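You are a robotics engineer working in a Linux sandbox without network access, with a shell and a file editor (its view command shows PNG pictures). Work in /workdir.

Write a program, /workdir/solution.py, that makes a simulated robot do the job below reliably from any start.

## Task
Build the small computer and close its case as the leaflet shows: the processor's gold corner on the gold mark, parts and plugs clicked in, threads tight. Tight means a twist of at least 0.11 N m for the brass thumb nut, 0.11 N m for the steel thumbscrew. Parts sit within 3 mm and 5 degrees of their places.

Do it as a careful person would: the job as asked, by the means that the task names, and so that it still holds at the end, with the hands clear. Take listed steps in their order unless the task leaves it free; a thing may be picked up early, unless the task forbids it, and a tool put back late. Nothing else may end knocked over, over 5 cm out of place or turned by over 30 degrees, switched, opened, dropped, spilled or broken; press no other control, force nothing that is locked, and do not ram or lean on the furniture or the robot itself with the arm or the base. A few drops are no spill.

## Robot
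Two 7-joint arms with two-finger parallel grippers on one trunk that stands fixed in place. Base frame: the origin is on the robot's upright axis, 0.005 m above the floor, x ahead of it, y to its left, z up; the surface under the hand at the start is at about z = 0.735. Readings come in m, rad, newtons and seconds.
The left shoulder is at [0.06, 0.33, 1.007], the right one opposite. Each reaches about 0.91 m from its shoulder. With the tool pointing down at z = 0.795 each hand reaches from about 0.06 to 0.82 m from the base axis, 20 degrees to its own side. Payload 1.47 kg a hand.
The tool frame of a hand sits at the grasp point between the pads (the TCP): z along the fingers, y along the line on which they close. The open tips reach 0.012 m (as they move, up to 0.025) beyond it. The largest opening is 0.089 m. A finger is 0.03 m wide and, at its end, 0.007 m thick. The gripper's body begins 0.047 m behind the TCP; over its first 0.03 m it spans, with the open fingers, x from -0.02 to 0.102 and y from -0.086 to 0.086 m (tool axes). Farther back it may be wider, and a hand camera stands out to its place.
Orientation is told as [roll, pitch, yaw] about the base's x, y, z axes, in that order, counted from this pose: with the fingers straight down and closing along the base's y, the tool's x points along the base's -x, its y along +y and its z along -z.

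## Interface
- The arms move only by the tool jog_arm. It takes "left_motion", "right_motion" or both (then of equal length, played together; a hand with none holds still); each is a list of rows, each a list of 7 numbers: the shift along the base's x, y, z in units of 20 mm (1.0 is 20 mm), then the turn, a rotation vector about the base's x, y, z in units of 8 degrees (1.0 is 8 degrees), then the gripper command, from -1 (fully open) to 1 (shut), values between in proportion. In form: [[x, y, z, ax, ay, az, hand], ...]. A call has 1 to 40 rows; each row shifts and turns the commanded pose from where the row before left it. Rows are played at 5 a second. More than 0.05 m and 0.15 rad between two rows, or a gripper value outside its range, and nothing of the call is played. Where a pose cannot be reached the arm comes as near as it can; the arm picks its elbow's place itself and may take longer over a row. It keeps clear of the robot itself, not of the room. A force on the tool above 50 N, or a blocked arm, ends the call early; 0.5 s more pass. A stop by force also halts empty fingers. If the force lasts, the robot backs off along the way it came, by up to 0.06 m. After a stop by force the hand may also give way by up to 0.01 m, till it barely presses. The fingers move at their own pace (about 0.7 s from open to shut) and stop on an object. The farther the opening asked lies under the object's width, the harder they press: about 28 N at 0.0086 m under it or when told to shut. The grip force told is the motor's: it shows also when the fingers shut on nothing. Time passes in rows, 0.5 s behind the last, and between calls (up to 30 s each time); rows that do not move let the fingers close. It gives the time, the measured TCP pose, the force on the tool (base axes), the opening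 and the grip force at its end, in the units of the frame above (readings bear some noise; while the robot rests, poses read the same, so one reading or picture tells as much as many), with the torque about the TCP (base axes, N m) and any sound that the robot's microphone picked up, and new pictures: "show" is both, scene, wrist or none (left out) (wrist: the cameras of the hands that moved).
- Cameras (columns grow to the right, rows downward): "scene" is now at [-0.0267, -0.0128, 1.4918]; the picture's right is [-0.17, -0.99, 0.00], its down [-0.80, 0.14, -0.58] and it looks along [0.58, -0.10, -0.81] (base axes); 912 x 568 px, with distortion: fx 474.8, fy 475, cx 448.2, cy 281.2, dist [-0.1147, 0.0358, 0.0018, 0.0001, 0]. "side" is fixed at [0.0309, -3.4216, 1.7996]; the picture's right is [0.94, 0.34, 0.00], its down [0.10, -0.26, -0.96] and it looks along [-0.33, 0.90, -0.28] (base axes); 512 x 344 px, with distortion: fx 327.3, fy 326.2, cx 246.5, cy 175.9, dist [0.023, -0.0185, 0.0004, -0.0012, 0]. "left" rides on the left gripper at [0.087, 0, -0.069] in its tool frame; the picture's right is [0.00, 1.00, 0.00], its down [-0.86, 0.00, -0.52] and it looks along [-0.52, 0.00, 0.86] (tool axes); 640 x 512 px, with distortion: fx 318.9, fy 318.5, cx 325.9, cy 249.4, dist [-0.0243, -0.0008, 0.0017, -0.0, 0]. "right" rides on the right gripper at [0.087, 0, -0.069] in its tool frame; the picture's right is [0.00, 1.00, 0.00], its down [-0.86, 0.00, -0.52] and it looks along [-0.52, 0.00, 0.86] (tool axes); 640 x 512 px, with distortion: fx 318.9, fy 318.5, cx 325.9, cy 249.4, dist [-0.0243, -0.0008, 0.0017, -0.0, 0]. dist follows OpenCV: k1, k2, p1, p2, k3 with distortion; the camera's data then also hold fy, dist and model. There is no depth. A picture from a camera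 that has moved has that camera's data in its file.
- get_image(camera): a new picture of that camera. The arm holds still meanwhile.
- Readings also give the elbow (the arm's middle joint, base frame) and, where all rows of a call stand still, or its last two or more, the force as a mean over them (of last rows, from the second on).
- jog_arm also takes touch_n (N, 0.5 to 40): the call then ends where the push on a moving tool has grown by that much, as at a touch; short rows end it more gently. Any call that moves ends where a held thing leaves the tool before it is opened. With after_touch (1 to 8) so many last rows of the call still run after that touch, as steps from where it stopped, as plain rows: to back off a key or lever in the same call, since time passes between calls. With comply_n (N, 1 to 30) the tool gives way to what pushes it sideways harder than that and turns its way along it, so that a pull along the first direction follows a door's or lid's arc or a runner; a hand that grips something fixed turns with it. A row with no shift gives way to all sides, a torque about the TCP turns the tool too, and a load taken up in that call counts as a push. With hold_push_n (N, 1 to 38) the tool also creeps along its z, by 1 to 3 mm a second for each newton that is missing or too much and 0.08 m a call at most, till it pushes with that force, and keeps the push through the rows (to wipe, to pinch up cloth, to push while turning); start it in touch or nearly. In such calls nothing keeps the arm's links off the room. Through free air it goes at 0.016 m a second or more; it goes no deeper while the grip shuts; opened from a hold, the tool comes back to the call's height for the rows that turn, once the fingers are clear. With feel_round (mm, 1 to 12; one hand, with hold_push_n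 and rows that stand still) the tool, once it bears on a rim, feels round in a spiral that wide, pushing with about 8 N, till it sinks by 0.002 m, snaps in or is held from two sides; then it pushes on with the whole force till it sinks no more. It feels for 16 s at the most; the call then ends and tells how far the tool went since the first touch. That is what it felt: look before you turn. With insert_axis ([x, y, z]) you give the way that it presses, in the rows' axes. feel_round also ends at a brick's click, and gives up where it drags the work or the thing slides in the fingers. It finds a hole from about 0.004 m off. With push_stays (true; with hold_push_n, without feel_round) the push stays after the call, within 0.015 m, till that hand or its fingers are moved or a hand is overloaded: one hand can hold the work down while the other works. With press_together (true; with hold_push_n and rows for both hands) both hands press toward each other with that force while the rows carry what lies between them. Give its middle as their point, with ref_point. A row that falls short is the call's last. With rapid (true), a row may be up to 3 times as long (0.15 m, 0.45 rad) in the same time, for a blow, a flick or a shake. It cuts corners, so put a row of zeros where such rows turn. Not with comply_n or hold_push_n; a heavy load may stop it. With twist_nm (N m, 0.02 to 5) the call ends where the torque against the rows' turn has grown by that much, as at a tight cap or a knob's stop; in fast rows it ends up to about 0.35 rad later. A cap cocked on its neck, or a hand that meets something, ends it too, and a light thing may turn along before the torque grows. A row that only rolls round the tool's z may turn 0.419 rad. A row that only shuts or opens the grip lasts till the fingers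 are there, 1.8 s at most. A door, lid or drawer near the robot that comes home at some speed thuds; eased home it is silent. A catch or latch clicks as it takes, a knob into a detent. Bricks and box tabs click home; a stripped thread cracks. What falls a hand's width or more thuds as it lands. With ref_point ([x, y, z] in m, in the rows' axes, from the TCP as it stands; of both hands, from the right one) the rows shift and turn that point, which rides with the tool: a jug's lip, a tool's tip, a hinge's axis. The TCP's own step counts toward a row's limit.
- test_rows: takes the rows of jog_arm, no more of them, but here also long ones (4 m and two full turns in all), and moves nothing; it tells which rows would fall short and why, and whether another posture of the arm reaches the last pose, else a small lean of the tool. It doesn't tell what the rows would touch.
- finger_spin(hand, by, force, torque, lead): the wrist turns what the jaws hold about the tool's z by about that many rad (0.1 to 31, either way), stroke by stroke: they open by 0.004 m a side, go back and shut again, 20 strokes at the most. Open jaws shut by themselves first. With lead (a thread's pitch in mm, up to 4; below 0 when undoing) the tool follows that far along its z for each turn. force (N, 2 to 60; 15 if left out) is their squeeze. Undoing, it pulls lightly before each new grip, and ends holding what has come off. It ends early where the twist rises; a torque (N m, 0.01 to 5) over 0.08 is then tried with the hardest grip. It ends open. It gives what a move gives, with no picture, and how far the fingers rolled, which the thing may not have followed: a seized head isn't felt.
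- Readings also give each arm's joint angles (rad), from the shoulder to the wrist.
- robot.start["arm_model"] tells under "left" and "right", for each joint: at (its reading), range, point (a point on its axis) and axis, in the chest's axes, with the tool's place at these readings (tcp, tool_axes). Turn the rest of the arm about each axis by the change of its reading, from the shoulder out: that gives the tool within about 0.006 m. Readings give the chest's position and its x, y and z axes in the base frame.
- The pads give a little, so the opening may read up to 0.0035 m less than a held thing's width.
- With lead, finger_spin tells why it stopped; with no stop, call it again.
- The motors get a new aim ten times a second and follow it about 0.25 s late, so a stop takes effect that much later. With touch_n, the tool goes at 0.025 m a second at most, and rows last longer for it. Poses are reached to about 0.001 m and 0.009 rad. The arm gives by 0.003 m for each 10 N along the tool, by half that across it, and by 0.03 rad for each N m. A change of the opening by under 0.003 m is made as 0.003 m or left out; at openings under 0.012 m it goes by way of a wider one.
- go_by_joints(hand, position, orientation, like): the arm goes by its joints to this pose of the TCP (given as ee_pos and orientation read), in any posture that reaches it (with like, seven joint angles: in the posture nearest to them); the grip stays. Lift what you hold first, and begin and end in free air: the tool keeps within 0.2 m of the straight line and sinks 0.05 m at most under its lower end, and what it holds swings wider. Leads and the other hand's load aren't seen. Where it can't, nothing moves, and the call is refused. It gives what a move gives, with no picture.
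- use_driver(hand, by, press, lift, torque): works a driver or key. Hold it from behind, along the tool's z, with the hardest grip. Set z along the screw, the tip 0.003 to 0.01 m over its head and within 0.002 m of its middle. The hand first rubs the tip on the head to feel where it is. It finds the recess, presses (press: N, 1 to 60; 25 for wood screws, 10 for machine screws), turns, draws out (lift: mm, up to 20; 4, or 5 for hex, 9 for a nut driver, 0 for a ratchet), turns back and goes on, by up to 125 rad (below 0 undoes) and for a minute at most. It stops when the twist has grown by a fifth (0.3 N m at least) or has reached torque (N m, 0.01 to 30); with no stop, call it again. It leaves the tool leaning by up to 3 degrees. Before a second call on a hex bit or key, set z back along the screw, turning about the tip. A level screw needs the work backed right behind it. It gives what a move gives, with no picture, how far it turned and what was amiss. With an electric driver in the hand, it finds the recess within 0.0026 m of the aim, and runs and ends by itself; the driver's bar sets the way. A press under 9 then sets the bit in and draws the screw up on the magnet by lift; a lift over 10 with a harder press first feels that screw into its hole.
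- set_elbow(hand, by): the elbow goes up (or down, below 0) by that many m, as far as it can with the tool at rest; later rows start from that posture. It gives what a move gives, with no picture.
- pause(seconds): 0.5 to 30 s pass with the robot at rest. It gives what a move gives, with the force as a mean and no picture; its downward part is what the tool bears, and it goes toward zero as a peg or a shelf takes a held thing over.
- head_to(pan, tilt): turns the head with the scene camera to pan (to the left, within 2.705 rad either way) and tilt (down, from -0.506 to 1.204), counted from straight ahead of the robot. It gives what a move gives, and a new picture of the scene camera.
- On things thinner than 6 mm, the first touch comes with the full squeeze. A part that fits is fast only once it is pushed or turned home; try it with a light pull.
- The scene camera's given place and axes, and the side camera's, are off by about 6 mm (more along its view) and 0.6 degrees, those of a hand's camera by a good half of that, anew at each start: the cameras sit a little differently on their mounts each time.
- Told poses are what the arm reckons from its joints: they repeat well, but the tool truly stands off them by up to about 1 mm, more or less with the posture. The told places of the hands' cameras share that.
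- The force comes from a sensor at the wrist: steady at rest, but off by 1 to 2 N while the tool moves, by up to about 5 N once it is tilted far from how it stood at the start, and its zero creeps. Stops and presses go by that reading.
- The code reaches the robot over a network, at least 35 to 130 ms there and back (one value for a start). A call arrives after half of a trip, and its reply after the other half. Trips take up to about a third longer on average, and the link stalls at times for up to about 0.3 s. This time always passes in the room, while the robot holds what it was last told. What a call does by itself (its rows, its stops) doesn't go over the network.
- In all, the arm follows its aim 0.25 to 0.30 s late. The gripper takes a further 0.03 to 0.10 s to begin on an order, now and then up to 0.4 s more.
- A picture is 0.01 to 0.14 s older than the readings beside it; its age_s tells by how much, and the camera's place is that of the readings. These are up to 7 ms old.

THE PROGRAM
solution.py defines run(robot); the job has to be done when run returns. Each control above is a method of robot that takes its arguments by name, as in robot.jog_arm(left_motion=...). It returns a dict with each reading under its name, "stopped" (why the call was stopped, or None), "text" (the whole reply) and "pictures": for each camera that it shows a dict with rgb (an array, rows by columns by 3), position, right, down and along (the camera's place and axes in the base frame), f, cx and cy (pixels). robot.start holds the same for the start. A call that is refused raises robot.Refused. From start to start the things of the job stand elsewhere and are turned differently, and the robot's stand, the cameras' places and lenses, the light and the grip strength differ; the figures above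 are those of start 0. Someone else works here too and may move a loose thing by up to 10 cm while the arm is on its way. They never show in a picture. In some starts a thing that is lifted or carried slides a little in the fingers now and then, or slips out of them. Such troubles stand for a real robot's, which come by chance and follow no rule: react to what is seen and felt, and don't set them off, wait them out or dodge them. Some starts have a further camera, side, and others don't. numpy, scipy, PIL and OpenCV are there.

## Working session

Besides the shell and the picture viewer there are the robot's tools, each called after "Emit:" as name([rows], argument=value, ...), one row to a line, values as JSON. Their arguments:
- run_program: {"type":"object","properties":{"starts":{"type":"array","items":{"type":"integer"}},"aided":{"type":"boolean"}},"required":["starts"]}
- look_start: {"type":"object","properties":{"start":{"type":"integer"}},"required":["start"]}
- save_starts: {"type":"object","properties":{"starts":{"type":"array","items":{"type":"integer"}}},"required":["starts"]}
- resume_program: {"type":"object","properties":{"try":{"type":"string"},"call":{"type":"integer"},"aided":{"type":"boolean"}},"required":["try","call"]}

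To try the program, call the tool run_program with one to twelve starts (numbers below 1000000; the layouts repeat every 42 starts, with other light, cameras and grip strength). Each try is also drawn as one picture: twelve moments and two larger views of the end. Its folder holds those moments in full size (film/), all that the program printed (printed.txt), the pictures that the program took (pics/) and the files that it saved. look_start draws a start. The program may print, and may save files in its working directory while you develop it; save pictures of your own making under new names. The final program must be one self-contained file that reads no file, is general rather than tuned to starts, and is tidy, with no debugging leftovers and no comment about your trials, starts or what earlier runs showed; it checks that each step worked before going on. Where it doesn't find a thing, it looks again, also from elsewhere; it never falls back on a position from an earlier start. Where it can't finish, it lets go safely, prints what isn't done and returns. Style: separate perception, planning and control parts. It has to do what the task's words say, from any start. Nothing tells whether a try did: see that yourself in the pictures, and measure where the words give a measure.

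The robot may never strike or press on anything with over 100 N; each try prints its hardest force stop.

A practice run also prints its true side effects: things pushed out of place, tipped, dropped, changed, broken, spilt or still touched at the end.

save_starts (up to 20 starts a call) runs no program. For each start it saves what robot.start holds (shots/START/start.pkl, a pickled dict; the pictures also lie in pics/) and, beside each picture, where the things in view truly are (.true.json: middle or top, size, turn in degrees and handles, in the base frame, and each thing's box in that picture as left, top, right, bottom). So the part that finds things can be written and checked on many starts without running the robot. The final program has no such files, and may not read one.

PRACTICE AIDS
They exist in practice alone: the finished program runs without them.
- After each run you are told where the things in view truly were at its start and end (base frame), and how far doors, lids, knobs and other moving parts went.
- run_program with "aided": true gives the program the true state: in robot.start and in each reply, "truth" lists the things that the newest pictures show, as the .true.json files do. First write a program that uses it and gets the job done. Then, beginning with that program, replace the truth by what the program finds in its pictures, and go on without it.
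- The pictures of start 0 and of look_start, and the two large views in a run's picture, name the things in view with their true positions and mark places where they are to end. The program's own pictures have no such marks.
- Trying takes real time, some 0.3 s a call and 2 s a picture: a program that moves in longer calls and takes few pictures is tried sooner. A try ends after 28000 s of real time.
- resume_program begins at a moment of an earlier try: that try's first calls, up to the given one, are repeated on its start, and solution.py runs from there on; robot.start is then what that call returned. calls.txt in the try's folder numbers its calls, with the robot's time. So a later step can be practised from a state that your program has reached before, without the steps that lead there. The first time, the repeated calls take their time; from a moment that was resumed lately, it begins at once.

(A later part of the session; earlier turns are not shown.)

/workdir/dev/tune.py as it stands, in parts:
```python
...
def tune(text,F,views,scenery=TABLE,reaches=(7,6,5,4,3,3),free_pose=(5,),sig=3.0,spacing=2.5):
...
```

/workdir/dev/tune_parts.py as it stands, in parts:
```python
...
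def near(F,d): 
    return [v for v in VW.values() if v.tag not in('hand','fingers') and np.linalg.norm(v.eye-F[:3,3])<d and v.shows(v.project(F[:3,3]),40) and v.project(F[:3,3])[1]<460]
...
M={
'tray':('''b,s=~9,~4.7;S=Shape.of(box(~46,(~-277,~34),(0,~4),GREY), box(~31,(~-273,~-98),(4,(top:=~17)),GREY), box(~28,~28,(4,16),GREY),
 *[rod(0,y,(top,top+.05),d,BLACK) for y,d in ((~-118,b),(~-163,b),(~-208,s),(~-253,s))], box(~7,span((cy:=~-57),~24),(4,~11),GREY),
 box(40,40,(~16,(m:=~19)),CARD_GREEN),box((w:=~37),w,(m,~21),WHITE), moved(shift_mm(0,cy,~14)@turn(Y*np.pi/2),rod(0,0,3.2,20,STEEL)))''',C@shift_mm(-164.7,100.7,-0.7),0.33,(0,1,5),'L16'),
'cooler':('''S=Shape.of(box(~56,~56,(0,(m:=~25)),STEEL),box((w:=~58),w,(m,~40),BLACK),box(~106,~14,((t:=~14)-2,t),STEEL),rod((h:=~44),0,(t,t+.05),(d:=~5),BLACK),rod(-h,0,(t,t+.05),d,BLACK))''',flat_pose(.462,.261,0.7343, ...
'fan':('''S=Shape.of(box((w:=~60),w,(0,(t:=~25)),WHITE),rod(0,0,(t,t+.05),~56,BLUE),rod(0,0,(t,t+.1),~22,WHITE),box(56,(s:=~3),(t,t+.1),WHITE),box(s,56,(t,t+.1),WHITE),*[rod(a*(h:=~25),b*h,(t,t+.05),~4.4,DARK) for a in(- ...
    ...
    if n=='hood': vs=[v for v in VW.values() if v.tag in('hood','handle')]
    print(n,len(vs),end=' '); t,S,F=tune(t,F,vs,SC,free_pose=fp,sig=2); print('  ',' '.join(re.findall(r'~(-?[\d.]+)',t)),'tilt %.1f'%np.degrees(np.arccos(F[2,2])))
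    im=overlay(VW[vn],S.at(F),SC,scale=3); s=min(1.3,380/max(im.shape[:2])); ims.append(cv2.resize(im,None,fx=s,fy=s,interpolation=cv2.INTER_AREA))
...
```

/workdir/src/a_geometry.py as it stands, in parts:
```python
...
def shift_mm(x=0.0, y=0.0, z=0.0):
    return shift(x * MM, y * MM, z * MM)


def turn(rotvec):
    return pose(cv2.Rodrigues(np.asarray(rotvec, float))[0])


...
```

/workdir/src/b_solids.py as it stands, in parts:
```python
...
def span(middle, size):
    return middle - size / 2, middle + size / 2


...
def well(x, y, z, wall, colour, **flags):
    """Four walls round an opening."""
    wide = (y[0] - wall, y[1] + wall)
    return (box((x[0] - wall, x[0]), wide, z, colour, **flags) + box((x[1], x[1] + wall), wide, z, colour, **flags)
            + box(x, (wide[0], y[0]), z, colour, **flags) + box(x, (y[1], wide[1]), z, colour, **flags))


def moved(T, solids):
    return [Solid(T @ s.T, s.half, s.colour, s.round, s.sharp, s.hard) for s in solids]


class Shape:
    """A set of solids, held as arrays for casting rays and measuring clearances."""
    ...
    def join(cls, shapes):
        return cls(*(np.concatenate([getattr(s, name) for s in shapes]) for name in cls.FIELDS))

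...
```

View /tmp/m.png

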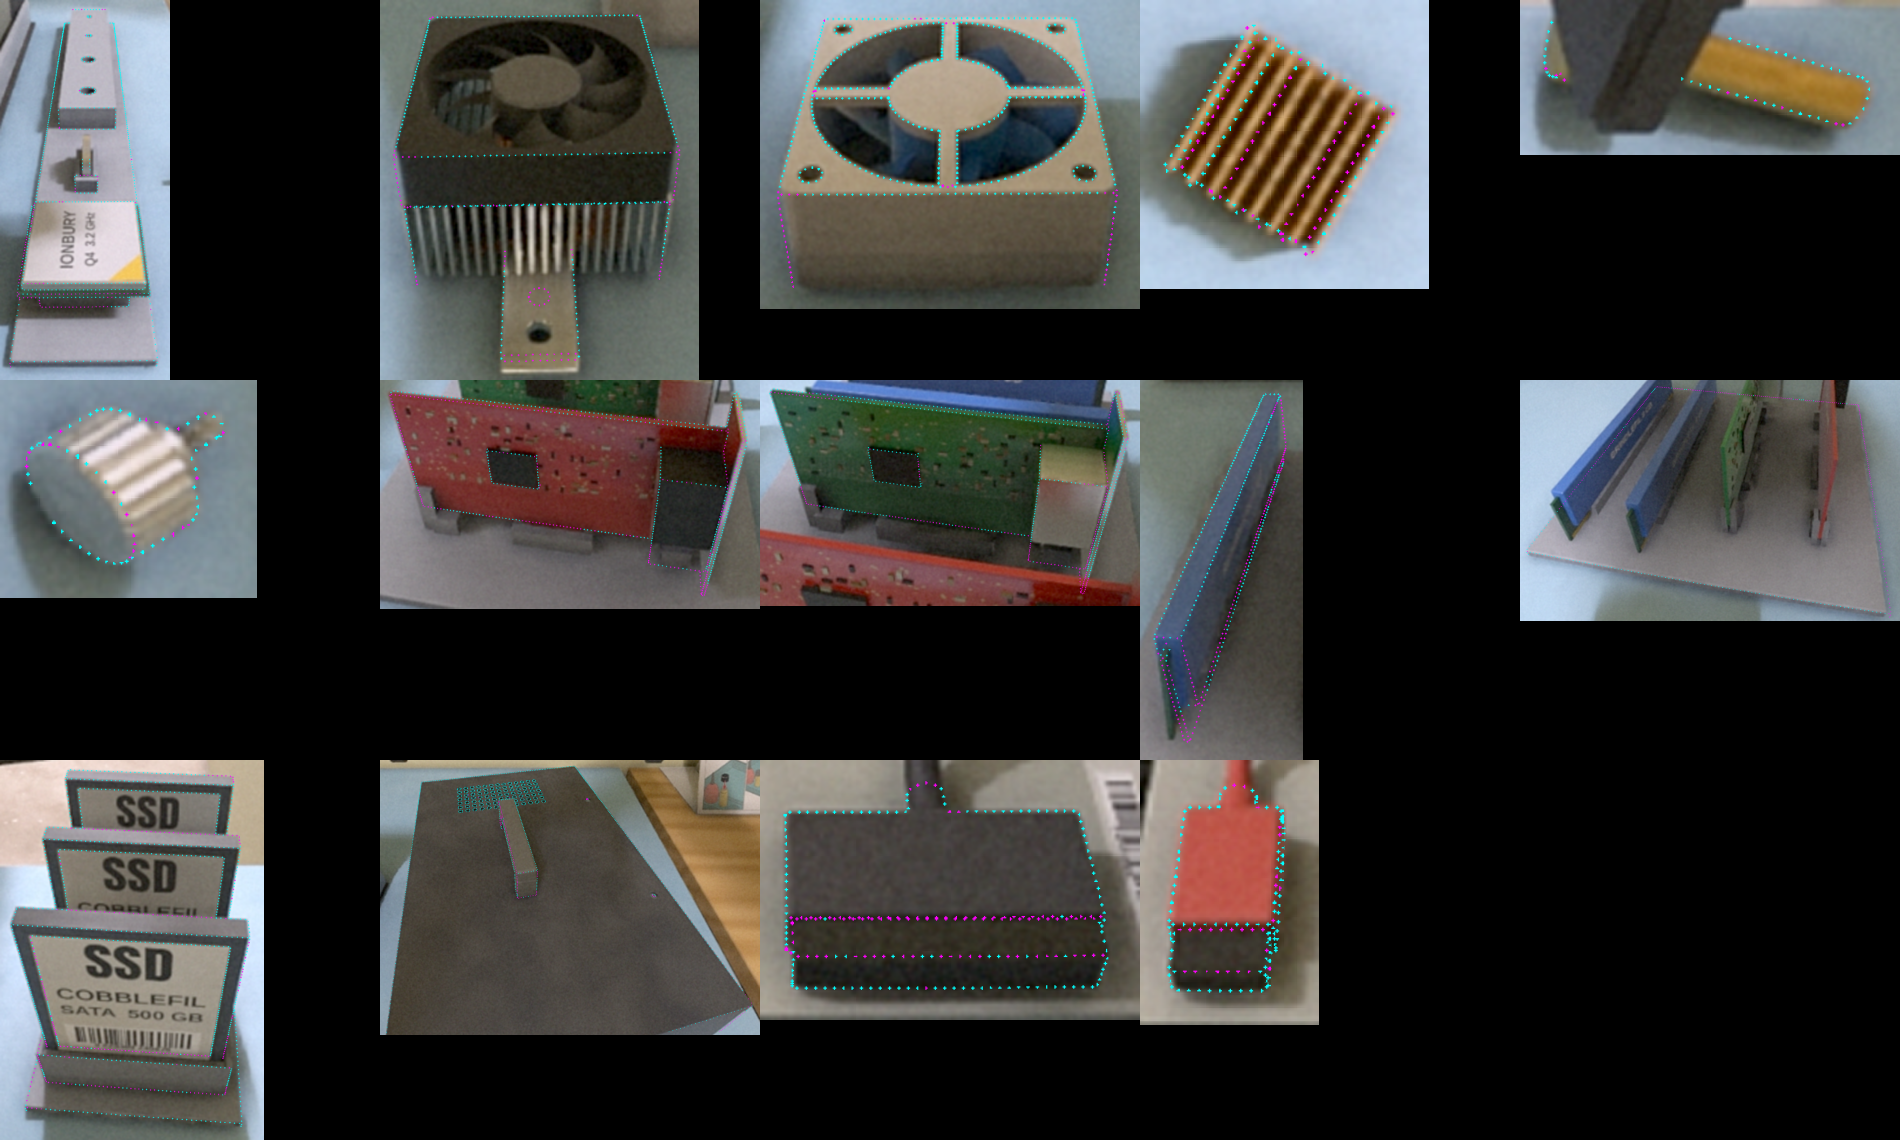

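```bash
cd /workdir
cat > src/c1_shapes.py <<'E'
def spot(x, y, z, diameter, colour=BLACK):
    """A hole or print on a level face."""
    return rod(x, y, (z, z + 0.05), diameter, colour, hard=False)


def case_shape():
    """The open case with its board: x toward the rear wall, y to the left, z up from the bench."""
    frame = (box(235, (-171.4, 172.4), (0, 5), DARK, sharp=False) + box((115, 116.5), (-169, 170), (5, 122), GREY)
             + box((-113, -111), (-168.3, 169.5), (5, 28), GREY) + box((-111, 115), (167.5, 169.5), (5, 28), GREY)
             + box((-111, 115), (-168.3, -166.3), (5, 28), GREY) + box((-10, 115), (-162.8, -82.2), (5, 45.3), STEEL)
             + well(span(98.3, 26), span(28, 61), (46, 74), 1.8, BLACK))
    for x, y in SCREW_PLACES:
        frame += box((96, 115), span(y, 16), (111, 122), GREY) + spot(x, y, 122, 4.6)
    for x, y in BAY_PLACES:
        frame += well(span(x, 8.6), span(y, 71.6), (5, 48), 1.7, ZINC)
    for x in (53.3, -21.2):
        frame += box(span(x, 12), (-81.5, -68.5), (5, 25.4), BLACK, sharp=False)
    for y in (146.5, 106.5):
        frame += box((106, 115), span(y, 15), (16, 24), GREY)
    board = box((-102, 110), (-61, 164.8), (14.4, 16), BOARD_GREEN) + box(span(-3, 48), span(54, 48), (16, 21.7), WHITE)
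    for k, side in itertools.product(range(4), (-1, 1)):
        board += moved(shift_mm(-3, 54) @ turn(Z * k * np.pi / 2), box((20.6, 23.8), span(side * 16.5, 7), (21.7, 24.9), WHITE))
    for x, y in STUD_PLACES:
        board += rod(x, y, (16, 28), 9, STEEL) + rod(x, y, (28, 40.6), 4, STEEL)
    for x in np.linspace(-28, 26, 7):
        board += rod(x, 94, (16, 23.4), 6.1, STEEL)
    for y in (2, -22):
        board += box(span(-3, 138.4), span(y, 6.5), (16, 22), BLACK)
        board += box(span(-70, 8), span(y, 6.4), (22, 33.3), WHITE) + box(span(64, 8), span(y, 6.4), (22, 33.3), WHITE)
    for y, top in (((50, 68), 42.5), ((28, 44), 33.4), ((6, 22), 44.3), ((-32, -2), 29.3)):
        board += box((86, 115), y, (16, top), STEEL)
    board += (well(span(-60, 32.8), span(130, 32.8), (16, 20.3), 1.9, BLACK) + box(span(-60, 22), span(130, 22), (16, 17), STEEL)
              + well(span(-85, 3.8), span(77, 20.8), (16, 23.7), 1.6, BLACK)
              + well(span(22, 50.8), span(-49, 9.8), (16, 23.4), 1.7, WHITE) + well(span(-60, 14.6), span(-49, 5.4), (16, 23), 1.5, RED)
              + well(span(60, 36.4), span(151, 3), (16, 24.3), 2.2, WHITE) + well(span(60, 22.4), span(111, 3), (16, 24.3), 2.2, WHITE))
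    return Shape.of(frame, board)


def tray_shape():
    """The tray, from the middle of the processor's stand; its block has holes for nuts and screws."""
    return Shape.of(box(44, (-277, 33), (0, 4), GREY), box(30, (-272, -97), (4, TRAY_TOP), GREY), box(29, 29, (4, 16), GREY),
                    well(span(0, 4), span(-57, 21), (4, 13.5), 2.8, GREY),
                    *(spot(0, y, TRAY_TOP, 9) for y in NUT_HOLES), *(spot(0, y, TRAY_TOP, 4.2) for y in SCREW_HOLES))


def card_rack_shape():
    solids = box(152, (-92, 86), (0, 4), GREY)
    for y in (63, 25):
        solids += box(100, span(y, 8), (4, 9), GREY, sharp=False)
    for y in (-14, -60):
        solids += box((-54, 48), span(y, 8), (4, 13), GREY, sharp=False) + box((-54, -45), span(y, 8), (4, 25), GREY, sharp=False)
    return Shape.of(solids)


def card_shape(colour, port_colour, tab):
    return Shape.of(box((-51.5, 50.6), 1.6, (8.5, 64.3), colour), box(span(-2, tab), 1.6, (0, 8.5), BRASS, sharp=False),
                    box((50.6, 51.6), (-16, 2), (8, 76), STEEL), box((32.6, 50.6), (-13.8, -0.8), (16, 56), port_colour),
                    box(span(-13.5, 16.2), (-2.3, -0.8), span(38, 16), BLACK))


def fan_shape():
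    """The case fan, upright, with the struts of its hub toward -x."""
    face = (spot(0, 0, 12.5, 56.6, (40, 65, 100)) + rod(0, 0, (12.5, 12.6), 25.2, WHITE, hard=False)
            + box(57, 3.4, (12.5, 12.6), WHITE, hard=False) + box(3.4, 57, (12.5, 12.6), WHITE, hard=False))
    for x, y in itertools.product((-25, 25), repeat=2):
        face += spot(x, y, 12.5, 4.1, DARK)
    return Shape.of(box(25, 60, (0, 60), WHITE), moved(shift_mm(z=30) @ turn(Y * -np.pi / 2), face))


def hood_shape():
    vents = [spot(x, y, 118.3, 5.3) for x in np.linspace(-64, 44, 13) for y in np.linspace(88, 142, 7)]
    handle = (70, 68, 62)
    return Shape.of(box(236, 346, (0, 118.3), DARK), box(span(-10, 17.4), 109, (140, 151.5), handle),
                    *(box(span(-10, 17.4), span(y, 11), (118.3, 140), handle) for y in (-49, 49)), *vents)


STUD_PLACES, SCREW_PLACES = ((41, 54), (-47, 54)), ((104, 80), (104, -79))
BAY_PLACES = ((-32.2, -123), (-62.2, -123), (-92.2, -123))
TRAY_TOP, NUT_HOLES, SCREW_HOLES = 17, (-117, -162), (-207, -252)

CASE, TRAY, CARD_RACK, HOOD, FAN = case_shape(), tray_shape(), card_rack_shape(), hood_shape(), fan_shape()
DISK_RACK = Shape.of(box(116, 90, (0, 4), GREY), *(well(span(x, 8), span(0, 71.2), (4, 29.4), 2.7, GREY) for x in (-40, 0, 40)))
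PROCESSOR = Shape.of(box(40, 40, (0, 1.9), CARD_GREEN), box(37, 37, (1.9, 4.8), (185, 182, 185)))
COOLER = Shape.of(box(58, 57, (3, 25.5), ZINC), box(58, 58, (25.5, 39.8), BLACK), box(36, 36, (0, 3), ORANGE, sharp=False),
                  box(106, 16, (2, 4), STEEL), spot(44, 0, 4, 4.8), spot(-44, 0, 4, 4.8), spot(0, 0, 39.8, 22, DARK))
HEAT_SINK = Shape.of(box(32, 32, (0, 4), ORANGE), *(box(32, span(y, 1.4), (4, 19.7), ORANGE) for y in np.linspace(-15.3, 15.3, 8)))
NUT = Shape.of(rod(0, 0, (0, 38.6), 8, BRASS), rod(0, 0, (38.6, 48.8), 18, BRASS))
SCREW = Shape.of(rod(0, 0, (0, 8.3), 3.5, STEEL), rod(0, 0, (8.3, 12), 10.5, STEEL), rod(0, 0, (12, 22), 18, STEEL))
CELL = Shape.of(moved(shift_mm(z=10) @ turn(Y * np.pi / 2), rod(0, 0, 3.2, 20, STEEL)))
MEMORY = Shape.of(box(133, 1.4, (0, 31.5), BOARD_GREEN), box(124, 6.8, (8, 34), BLUE))
SOUND_CARD, NETWORK_CARD = card_shape((140, 35, 35), BLACK, 21), card_shape(CARD_GREEN, STEEL, 35)
DISK = Shape.of(box(7, 70, (0, 100), DARK), box(7.1, 60, (27, 95.5), (175, 172, 165), hard=False))
POWER_PLUG = Shape.of(box(50, 9.2, (0, 7.2), BLACK), box(52, 10.6, (7.2, 29.3), DARK), rod(0, 0, (29.3, 37), 6.8, DARK))
DATA_PLUG = Shape.of(box(14, 4.9, (0, 7.2), BLACK), box(15.7, 7.6, (7.2, 29.3), RED), rod(0, 0, (29.3, 34.5), 6, RED))
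E
cat > /tmp/t.py <<'E'
src=open('dev/tune_parts.py').read(); exec(src[:src.index('ims=[]')])
M['cooler']=('''S=Shape.of(box(~58,~57,(~3,(m:=~25)),ZINC),box((w:=~58),w,(m,(u:=~40)),BLACK),box(~106,~16,(~2,(t:=~4)),STEEL),rod((h:=~44),0,(t,t+.05),(d:=~5),BLACK),rod(-h,0,(t,t+.05),d,BLACK),rod(0,0,(u,u+.05),~22,DARK))''',)+M['cooler'][1:]
M['sink']=(M['sink'][0].replace(',7)',',8)'),)+M['sink'][1:]
ims=[]
for n in ('cooler','sink'):
    t,F,d,fp,vn=M[n]; t,S,F=tune(t,F,near(F,d),SC,free_pose=fp,sig=2); print('  ',' '.join(re.findall(r'~(-?[\d.]+)',t)))
E
python3 /tmp/t.py
```

```text
support 0.62 pose [462.46 261.01 734.3 ] -12.123 weak []
   58.5 56.6 2.4 25.8 58.2 39.6 106.0 16.1 2.9 3.0 44.3 5.0 21.5
support 0.65 pose [612.18 466.5  734.3 ] 45.636 weak []
   2.3 0.0 20.9
```

```bash
cd /workdir && ls -la . src dev runs && cat src/a_geometry.py src/b_solids.py
```

```text
.:
total 48
drwxr-xr-x  8 agent agent  4096 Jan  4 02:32 .
drwxr-xr-x 22 root  root   4096 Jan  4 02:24 ..
drwxr-xr-x  2 agent agent  4096 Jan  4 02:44 dev
drwxr-xr-x  2 agent agent  4096 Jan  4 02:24 pics
drwxr-xr-x  8 agent agent  4096 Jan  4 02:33 runs
drwxr-xr-x 14 agent agent  4096 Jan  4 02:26 shots
-rw-r--r--  1 agent agent 11725 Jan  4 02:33 solution.py
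drwxr-xr-x  2 agent agent  4096 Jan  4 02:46 src
drwxr-xr-x  3 agent agent  4096 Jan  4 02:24 start0

dev:
total 64
drwxr-xr-x 2 agent agent 4096 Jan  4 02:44 .
drwxr-xr-x 8 agent agent 4096 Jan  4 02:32 ..
-rw-r--r-- 1 agent agent  278 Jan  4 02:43 C0.pkl
-rw-r--r-- 1 agent agent 4851 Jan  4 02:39 ba.py
-rw-r--r-- 1 agent agent  980 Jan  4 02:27 base0.py
-rw-r--r-- 1 agent agent 6055 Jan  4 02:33 collect1.py
-rw-r--r-- 1 agent agent 2730 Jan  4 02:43 m_case.txt
-rw-r--r-- 1 agent agent 2911 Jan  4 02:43 m_case2.txt
-rw-r--r-- 1 agent agent 2680 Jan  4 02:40 meas.py
-rw-r--r-- 1 agent agent 1822 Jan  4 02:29 tools.py
-rw-r--r-- 1 agent agent 2871 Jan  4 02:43 tune.py
-rw-r--r-- 1 agent agent 1826 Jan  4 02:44 tune_parts.out
-rw-r--r-- 1 agent agent 4540 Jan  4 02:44 tune_parts.py

runs:
total 32
drwxr-xr-x 8 agent agent 4096 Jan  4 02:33 .
drwxr-xr-x 8 agent agent 4096 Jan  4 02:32 ..
drwxr-xr-x 3 agent agent 4096 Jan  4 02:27 002_start8
drwxr-xr-x 4 agent agent 4096 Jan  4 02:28 003_start0
drwxr-xr-x 4 agent agent 4096 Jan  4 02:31 004_start0
drwxr-xr-x 4 agent agent 4096 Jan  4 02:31 004_start1
drwxr-xr-x 4 agent agent 4096 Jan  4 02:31 004_start2
drwxr-xr-x 4 agent agent 4096 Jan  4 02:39 005_start0

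src:
total 48
drwxr-xr-x 2 agent agent  4096 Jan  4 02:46 .
drwxr-xr-x 8 agent agent  4096 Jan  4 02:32 ..
-rw-r--r-- 1 agent agent  1941 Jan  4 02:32 a_geometry.py
-rw-r--r-- 1 agent agent  6988 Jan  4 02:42 b_solids.py
-rw-r--r-- 1 agent agent  1786 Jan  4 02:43 c0_gripper.py
-rw-r--r-- 1 agent agent  6225 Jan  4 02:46 c1_shapes.py
-rw-r--r-- 1 agent agent 10338 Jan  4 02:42 d_vision.py
-rw-r--r-- 1 agent agent  3729 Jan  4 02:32 k_kinematics.py
import itertools
from dataclasses import dataclass, field

import cv2
import numpy as np
from scipy import ndimage
from scipy.spatial.transform import Rotation

MM = 1e-3
DEG = np.pi / 180
X, Y, Z = np.eye(3)


# ======================================================================================
# Geometry: poses are 4 x 4 matrices, lengths are in metres
# ======================================================================================

def unit(v):
    return v / np.maximum(np.linalg.norm(v, axis=-1, keepdims=True), 1e-12)


def wrap(angle):
    return (angle + np.pi) % (2 * np.pi) - np.pi


def pose(rotation=None, position=(0, 0, 0)):
    T = np.eye(4)
    if rotation is not None:
        T[:3, :3] = rotation
    T[:3, 3] = position
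    return T


def shift(x=0.0, y=0.0, z=0.0):
    return pose(position=(x, y, z))


def shift_mm(x=0.0, y=0.0, z=0.0):
    return shift(x * MM, y * MM, z * MM)


def turn(rotvec):
    return pose(cv2.Rodrigues(np.asarray(rotvec, float))[0])


def inverse(T):
    return pose(T[:3, :3].T, -T[:3, :3].T @ T[:3, 3])


def apply(T, points):
    return np.asarray(points) @ T[:3, :3].T + T[:3, 3]


def rotvec_of(T):
    return Rotation.from_matrix(T[:3, :3]).as_rotvec()


def yaw_of(T):
    return np.arctan2(T[1, 0], T[0, 0])


def flat_pose(x, y, z, yaw):
    return shift(x, y, z) @ turn(Z * yaw)


def gap(A, B):
    """Distance and angle between two poses."""
    return np.linalg.norm(A[:3, 3] - B[:3, 3]), np.linalg.norm(rotvec_of(inverse(A) @ B))


def axis_rotations(axis, angles):
    """One rotation matrix about the axis for each angle."""
    K = np.cross(np.eye(3), axis)
    angles = np.asarray(angles)[..., None, None]
    return np.eye(3) + np.sin(angles) * K + (1 - np.cos(angles)) * (K @ K)


def angle_about(axis, a, b):
    """The angle about the axis that turns a toward b."""
    return np.arctan2(np.cross(a, b) @ axis, np.sum(a * b, -1) - (a @ axis) * (b @ axis))
@dataclass
class Solid:
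    """A box, or a cylinder along its own z. Only sharp ones are fitted; only hard ones collide."""
    T: np.ndarray
    half: np.ndarray
    colour: tuple
    round: bool = False
    sharp: bool = True
    hard: bool = True


def span(middle, size):
    return middle - size / 2, middle + size / 2


def box(x, y, z, colour, **flags):
    """A box from its extents in mm; a single number is a size about zero."""
    low, high = np.array([span(0, e) if np.isscalar(e) else sorted(e) for e in (x, y, z)]).T * MM
    return [Solid(shift(*(low + high) / 2), (high - low) / 2, colour, **flags)]


def rod(x, y, z, diameter, colour, **flags):
    return box(span(x, diameter), span(y, diameter), z, colour, round=True, **flags)


def well(x, y, z, wall, colour, **flags):
    """Four walls round an opening."""
    wide = (y[0] - wall, y[1] + wall)
    return (box((x[0] - wall, x[0]), wide, z, colour, **flags) + box((x[1], x[1] + wall), wide, z, colour, **flags)
            + box(x, (wide[0], y[0]), z, colour, **flags) + box(x, (y[1], wide[1]), z, colour, **flags))


def moved(T, solids):
    return [Solid(T @ s.T, s.half, s.colour, s.round, s.sharp, s.hard) for s in solids]


class Shape:
    """A set of solids, held as arrays for casting rays and measuring clearances."""
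    FIELDS = ("T", "half", "colour", "round", "sharp", "hard")
    CORNERS = np.array(list(itertools.product((-1, 1), repeat=3)))

    def __init__(self, T, half, colour, is_round, sharp, hard):
        self.T, self.half, self.colour, self.round, self.sharp, self.hard = T, half, colour, is_round, sharp, hard
        self.R, self.centre, self.radius = T[:, :3, :3], T[:, :3, 3], np.linalg.norm(half, axis=1)

    @classmethod
    def of(cls, *groups):
        return cls(*(np.array([getattr(s, name) for group in groups for s in group]) for name in cls.FIELDS))

    @classmethod
    def join(cls, shapes):
        return cls(*(np.concatenate([getattr(s, name) for s in shapes]) for name in cls.FIELDS))

    def __len__(self):
        return len(self.T)

    def __getitem__(self, which):
        return Shape(*(getattr(self, name)[which] for name in self.FIELDS))

    def at(self, T):
        return Shape(T @ self.T, self.half, self.colour, self.round, self.sharp, self.hard)

    def corners(self):
        return (np.einsum("nij,nkj->nki", self.R, self.half[:, None] * self.CORNERS) + self.centre[:, None]).reshape(-1, 3)

    def cast(self, origin, rays):
        """For each unit ray: the distance to the first solid, its index (-1: none) and the normal there."""
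        toward = self.centre - origin
        beyond = np.sum(toward ** 2, 1) - self.radius ** 2
        ray, solid = np.nonzero(rays @ toward.T >= np.where(beyond > 0, np.sqrt(np.abs(beyond)), -np.inf))
        start, half, is_round = -np.einsum("nji,nj->ni", self.R, toward)[solid], self.half[solid], self.round[solid]
        way = np.einsum("nji,nj->ni", self.R[solid], rays[ray]) + 1e-12
        middle, extent = -start / way, half / np.abs(way)
        o, d = start[is_round, :2], way[is_round, :2]
        speed = np.sum(d * d, 1)
        nearest = -np.sum(o * d, 1) / speed
        chord = nearest ** 2 - (np.sum(o * o, 1) - half[is_round, 0] ** 2) / speed
        middle[is_round, :2] = nearest[:, None]
        extent[is_round, :2] = (np.sign(chord) * np.sqrt(np.abs(chord)))[:, None]
        enter = middle - extent
        near = enter.max(1)
        hits = np.flatnonzero((near < (middle + extent).min(1)) & (near > 0))
        hits = hits[np.argsort(-near[hits])]
        first = np.full(len(rays), -1)
        first[ray[hits]] = hits
        found = first >= 0
        first = first[found]
        face = enter[first].argmax(1)
        local = -np.sign(way[first]) * np.eye(3)[face]
        curved = is_round[first] & (face < 2)
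        local[curved] = unit((start[first] + way[first] * near[first, None]) * (1, 1, 0))[curved]
        distance, index, normal = np.full(len(rays), np.inf), np.full(len(rays), -1), np.zeros((len(rays), 3))
        distance[found], index[found] = near[first], solid[first]
        normal[found] = np.einsum("nij,nj->ni", self.R[solid[first]], local)
        return distance, index, normal

    def outline(self, eye, spacing):
        """Points on the edges of the sharp solids, spaced by an angle from the eye: place, tangent, solid."""
        points, tangents, owners = [], [], []
        for i in np.flatnonzero(self.sharp):
            half, seen_from = self.half[i], self.R[i].T @ (eye - self.centre[i])
            step = spacing * max(np.linalg.norm(seen_from), 0.08)
            along = [(np.arange(n) + 0.5) / n * 2 - 1 if n else np.zeros(0) for n in (2 * half / step + 0.3).astype(int)]
            if self.round[i]:
                angles = np.linspace(0, 2 * np.pi, max(8, int(2 * np.pi * half[0] / step)), endpoint=False)
                grazing = np.arctan2(seen_from[1], seen_from[0]) \
                    + np.array([-1, 1]) * np.arccos(min(1, half[0] / (np.hypot(*seen_from[:2]) + 1e-9)))
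                a = np.r_[angles, angles, np.repeat(grazing, len(along[2]))]
                p = np.c_[np.cos(a), np.sin(a), np.r_[np.repeat((-1, 1), len(angles)), along[2], along[2]]]
                t = np.where((np.abs(p[:, 2:]) == 1), p[:, [1, 0, 2]] * (-1, 1, 0), Z)
            else:
                axis = np.repeat(np.arange(3), [4 * len(a) for a in along])
                p = np.c_[np.repeat(np.concatenate(along), 4), np.tile(self.CORNERS[:4, 1:], (len(axis) // 4, 1))]
                p, t = np.take_along_axis(p, (np.arange(3) - axis[:, None]) % 3, 1), np.eye(3)[axis]
            points.append((p * half) @ self.R[i].T + self.centre[i])
            tangents.append(t @ self.R[i].T)
            owners.append(np.full(len(p), i))
        return np.concatenate(points), np.concatenate(tangents), np.concatenate(owners)

    def clearance(self, other, enough=0.03):
        """A lower bound of the distance to another shape (below 0: they overlap), by separating axes."""
        offset = np.einsum("bji,abj->abi", other.R, self.centre[:, None] - other.centre)
        rough = np.linalg.norm(np.maximum(np.abs(offset) - other.half, 0), axis=2) - self.radius[:, None]
        a, b = np.nonzero((rough < enough) & self.hard[:, None] & other.hard)
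        if not len(a):
            return enough
        A, B = self.R[a].transpose(0, 2, 1), other.R[b].transpose(0, 2, 1)
        axes = np.concatenate([A, B, unit(np.cross(A[:, :, None], B[:, None]).reshape(-1, 9, 3) + 1e-7)], 1)

        def extent(R, half, is_round):
            parts = np.abs(axes @ R) * half[:, None]
            return np.where(is_round[:, None], np.hypot(parts[..., 0], parts[..., 1]), parts[..., :2].sum(2)) + parts[..., 2]

        apart = np.abs(np.einsum("nki,ni->nk", axes, self.centre[a] - other.centre[b])) \
            - extent(self.R[a], self.half[a], self.round[a]) - extent(other.R[b], other.half[b], other.round[b])
        return min(enough, apart.max(1).min())
```

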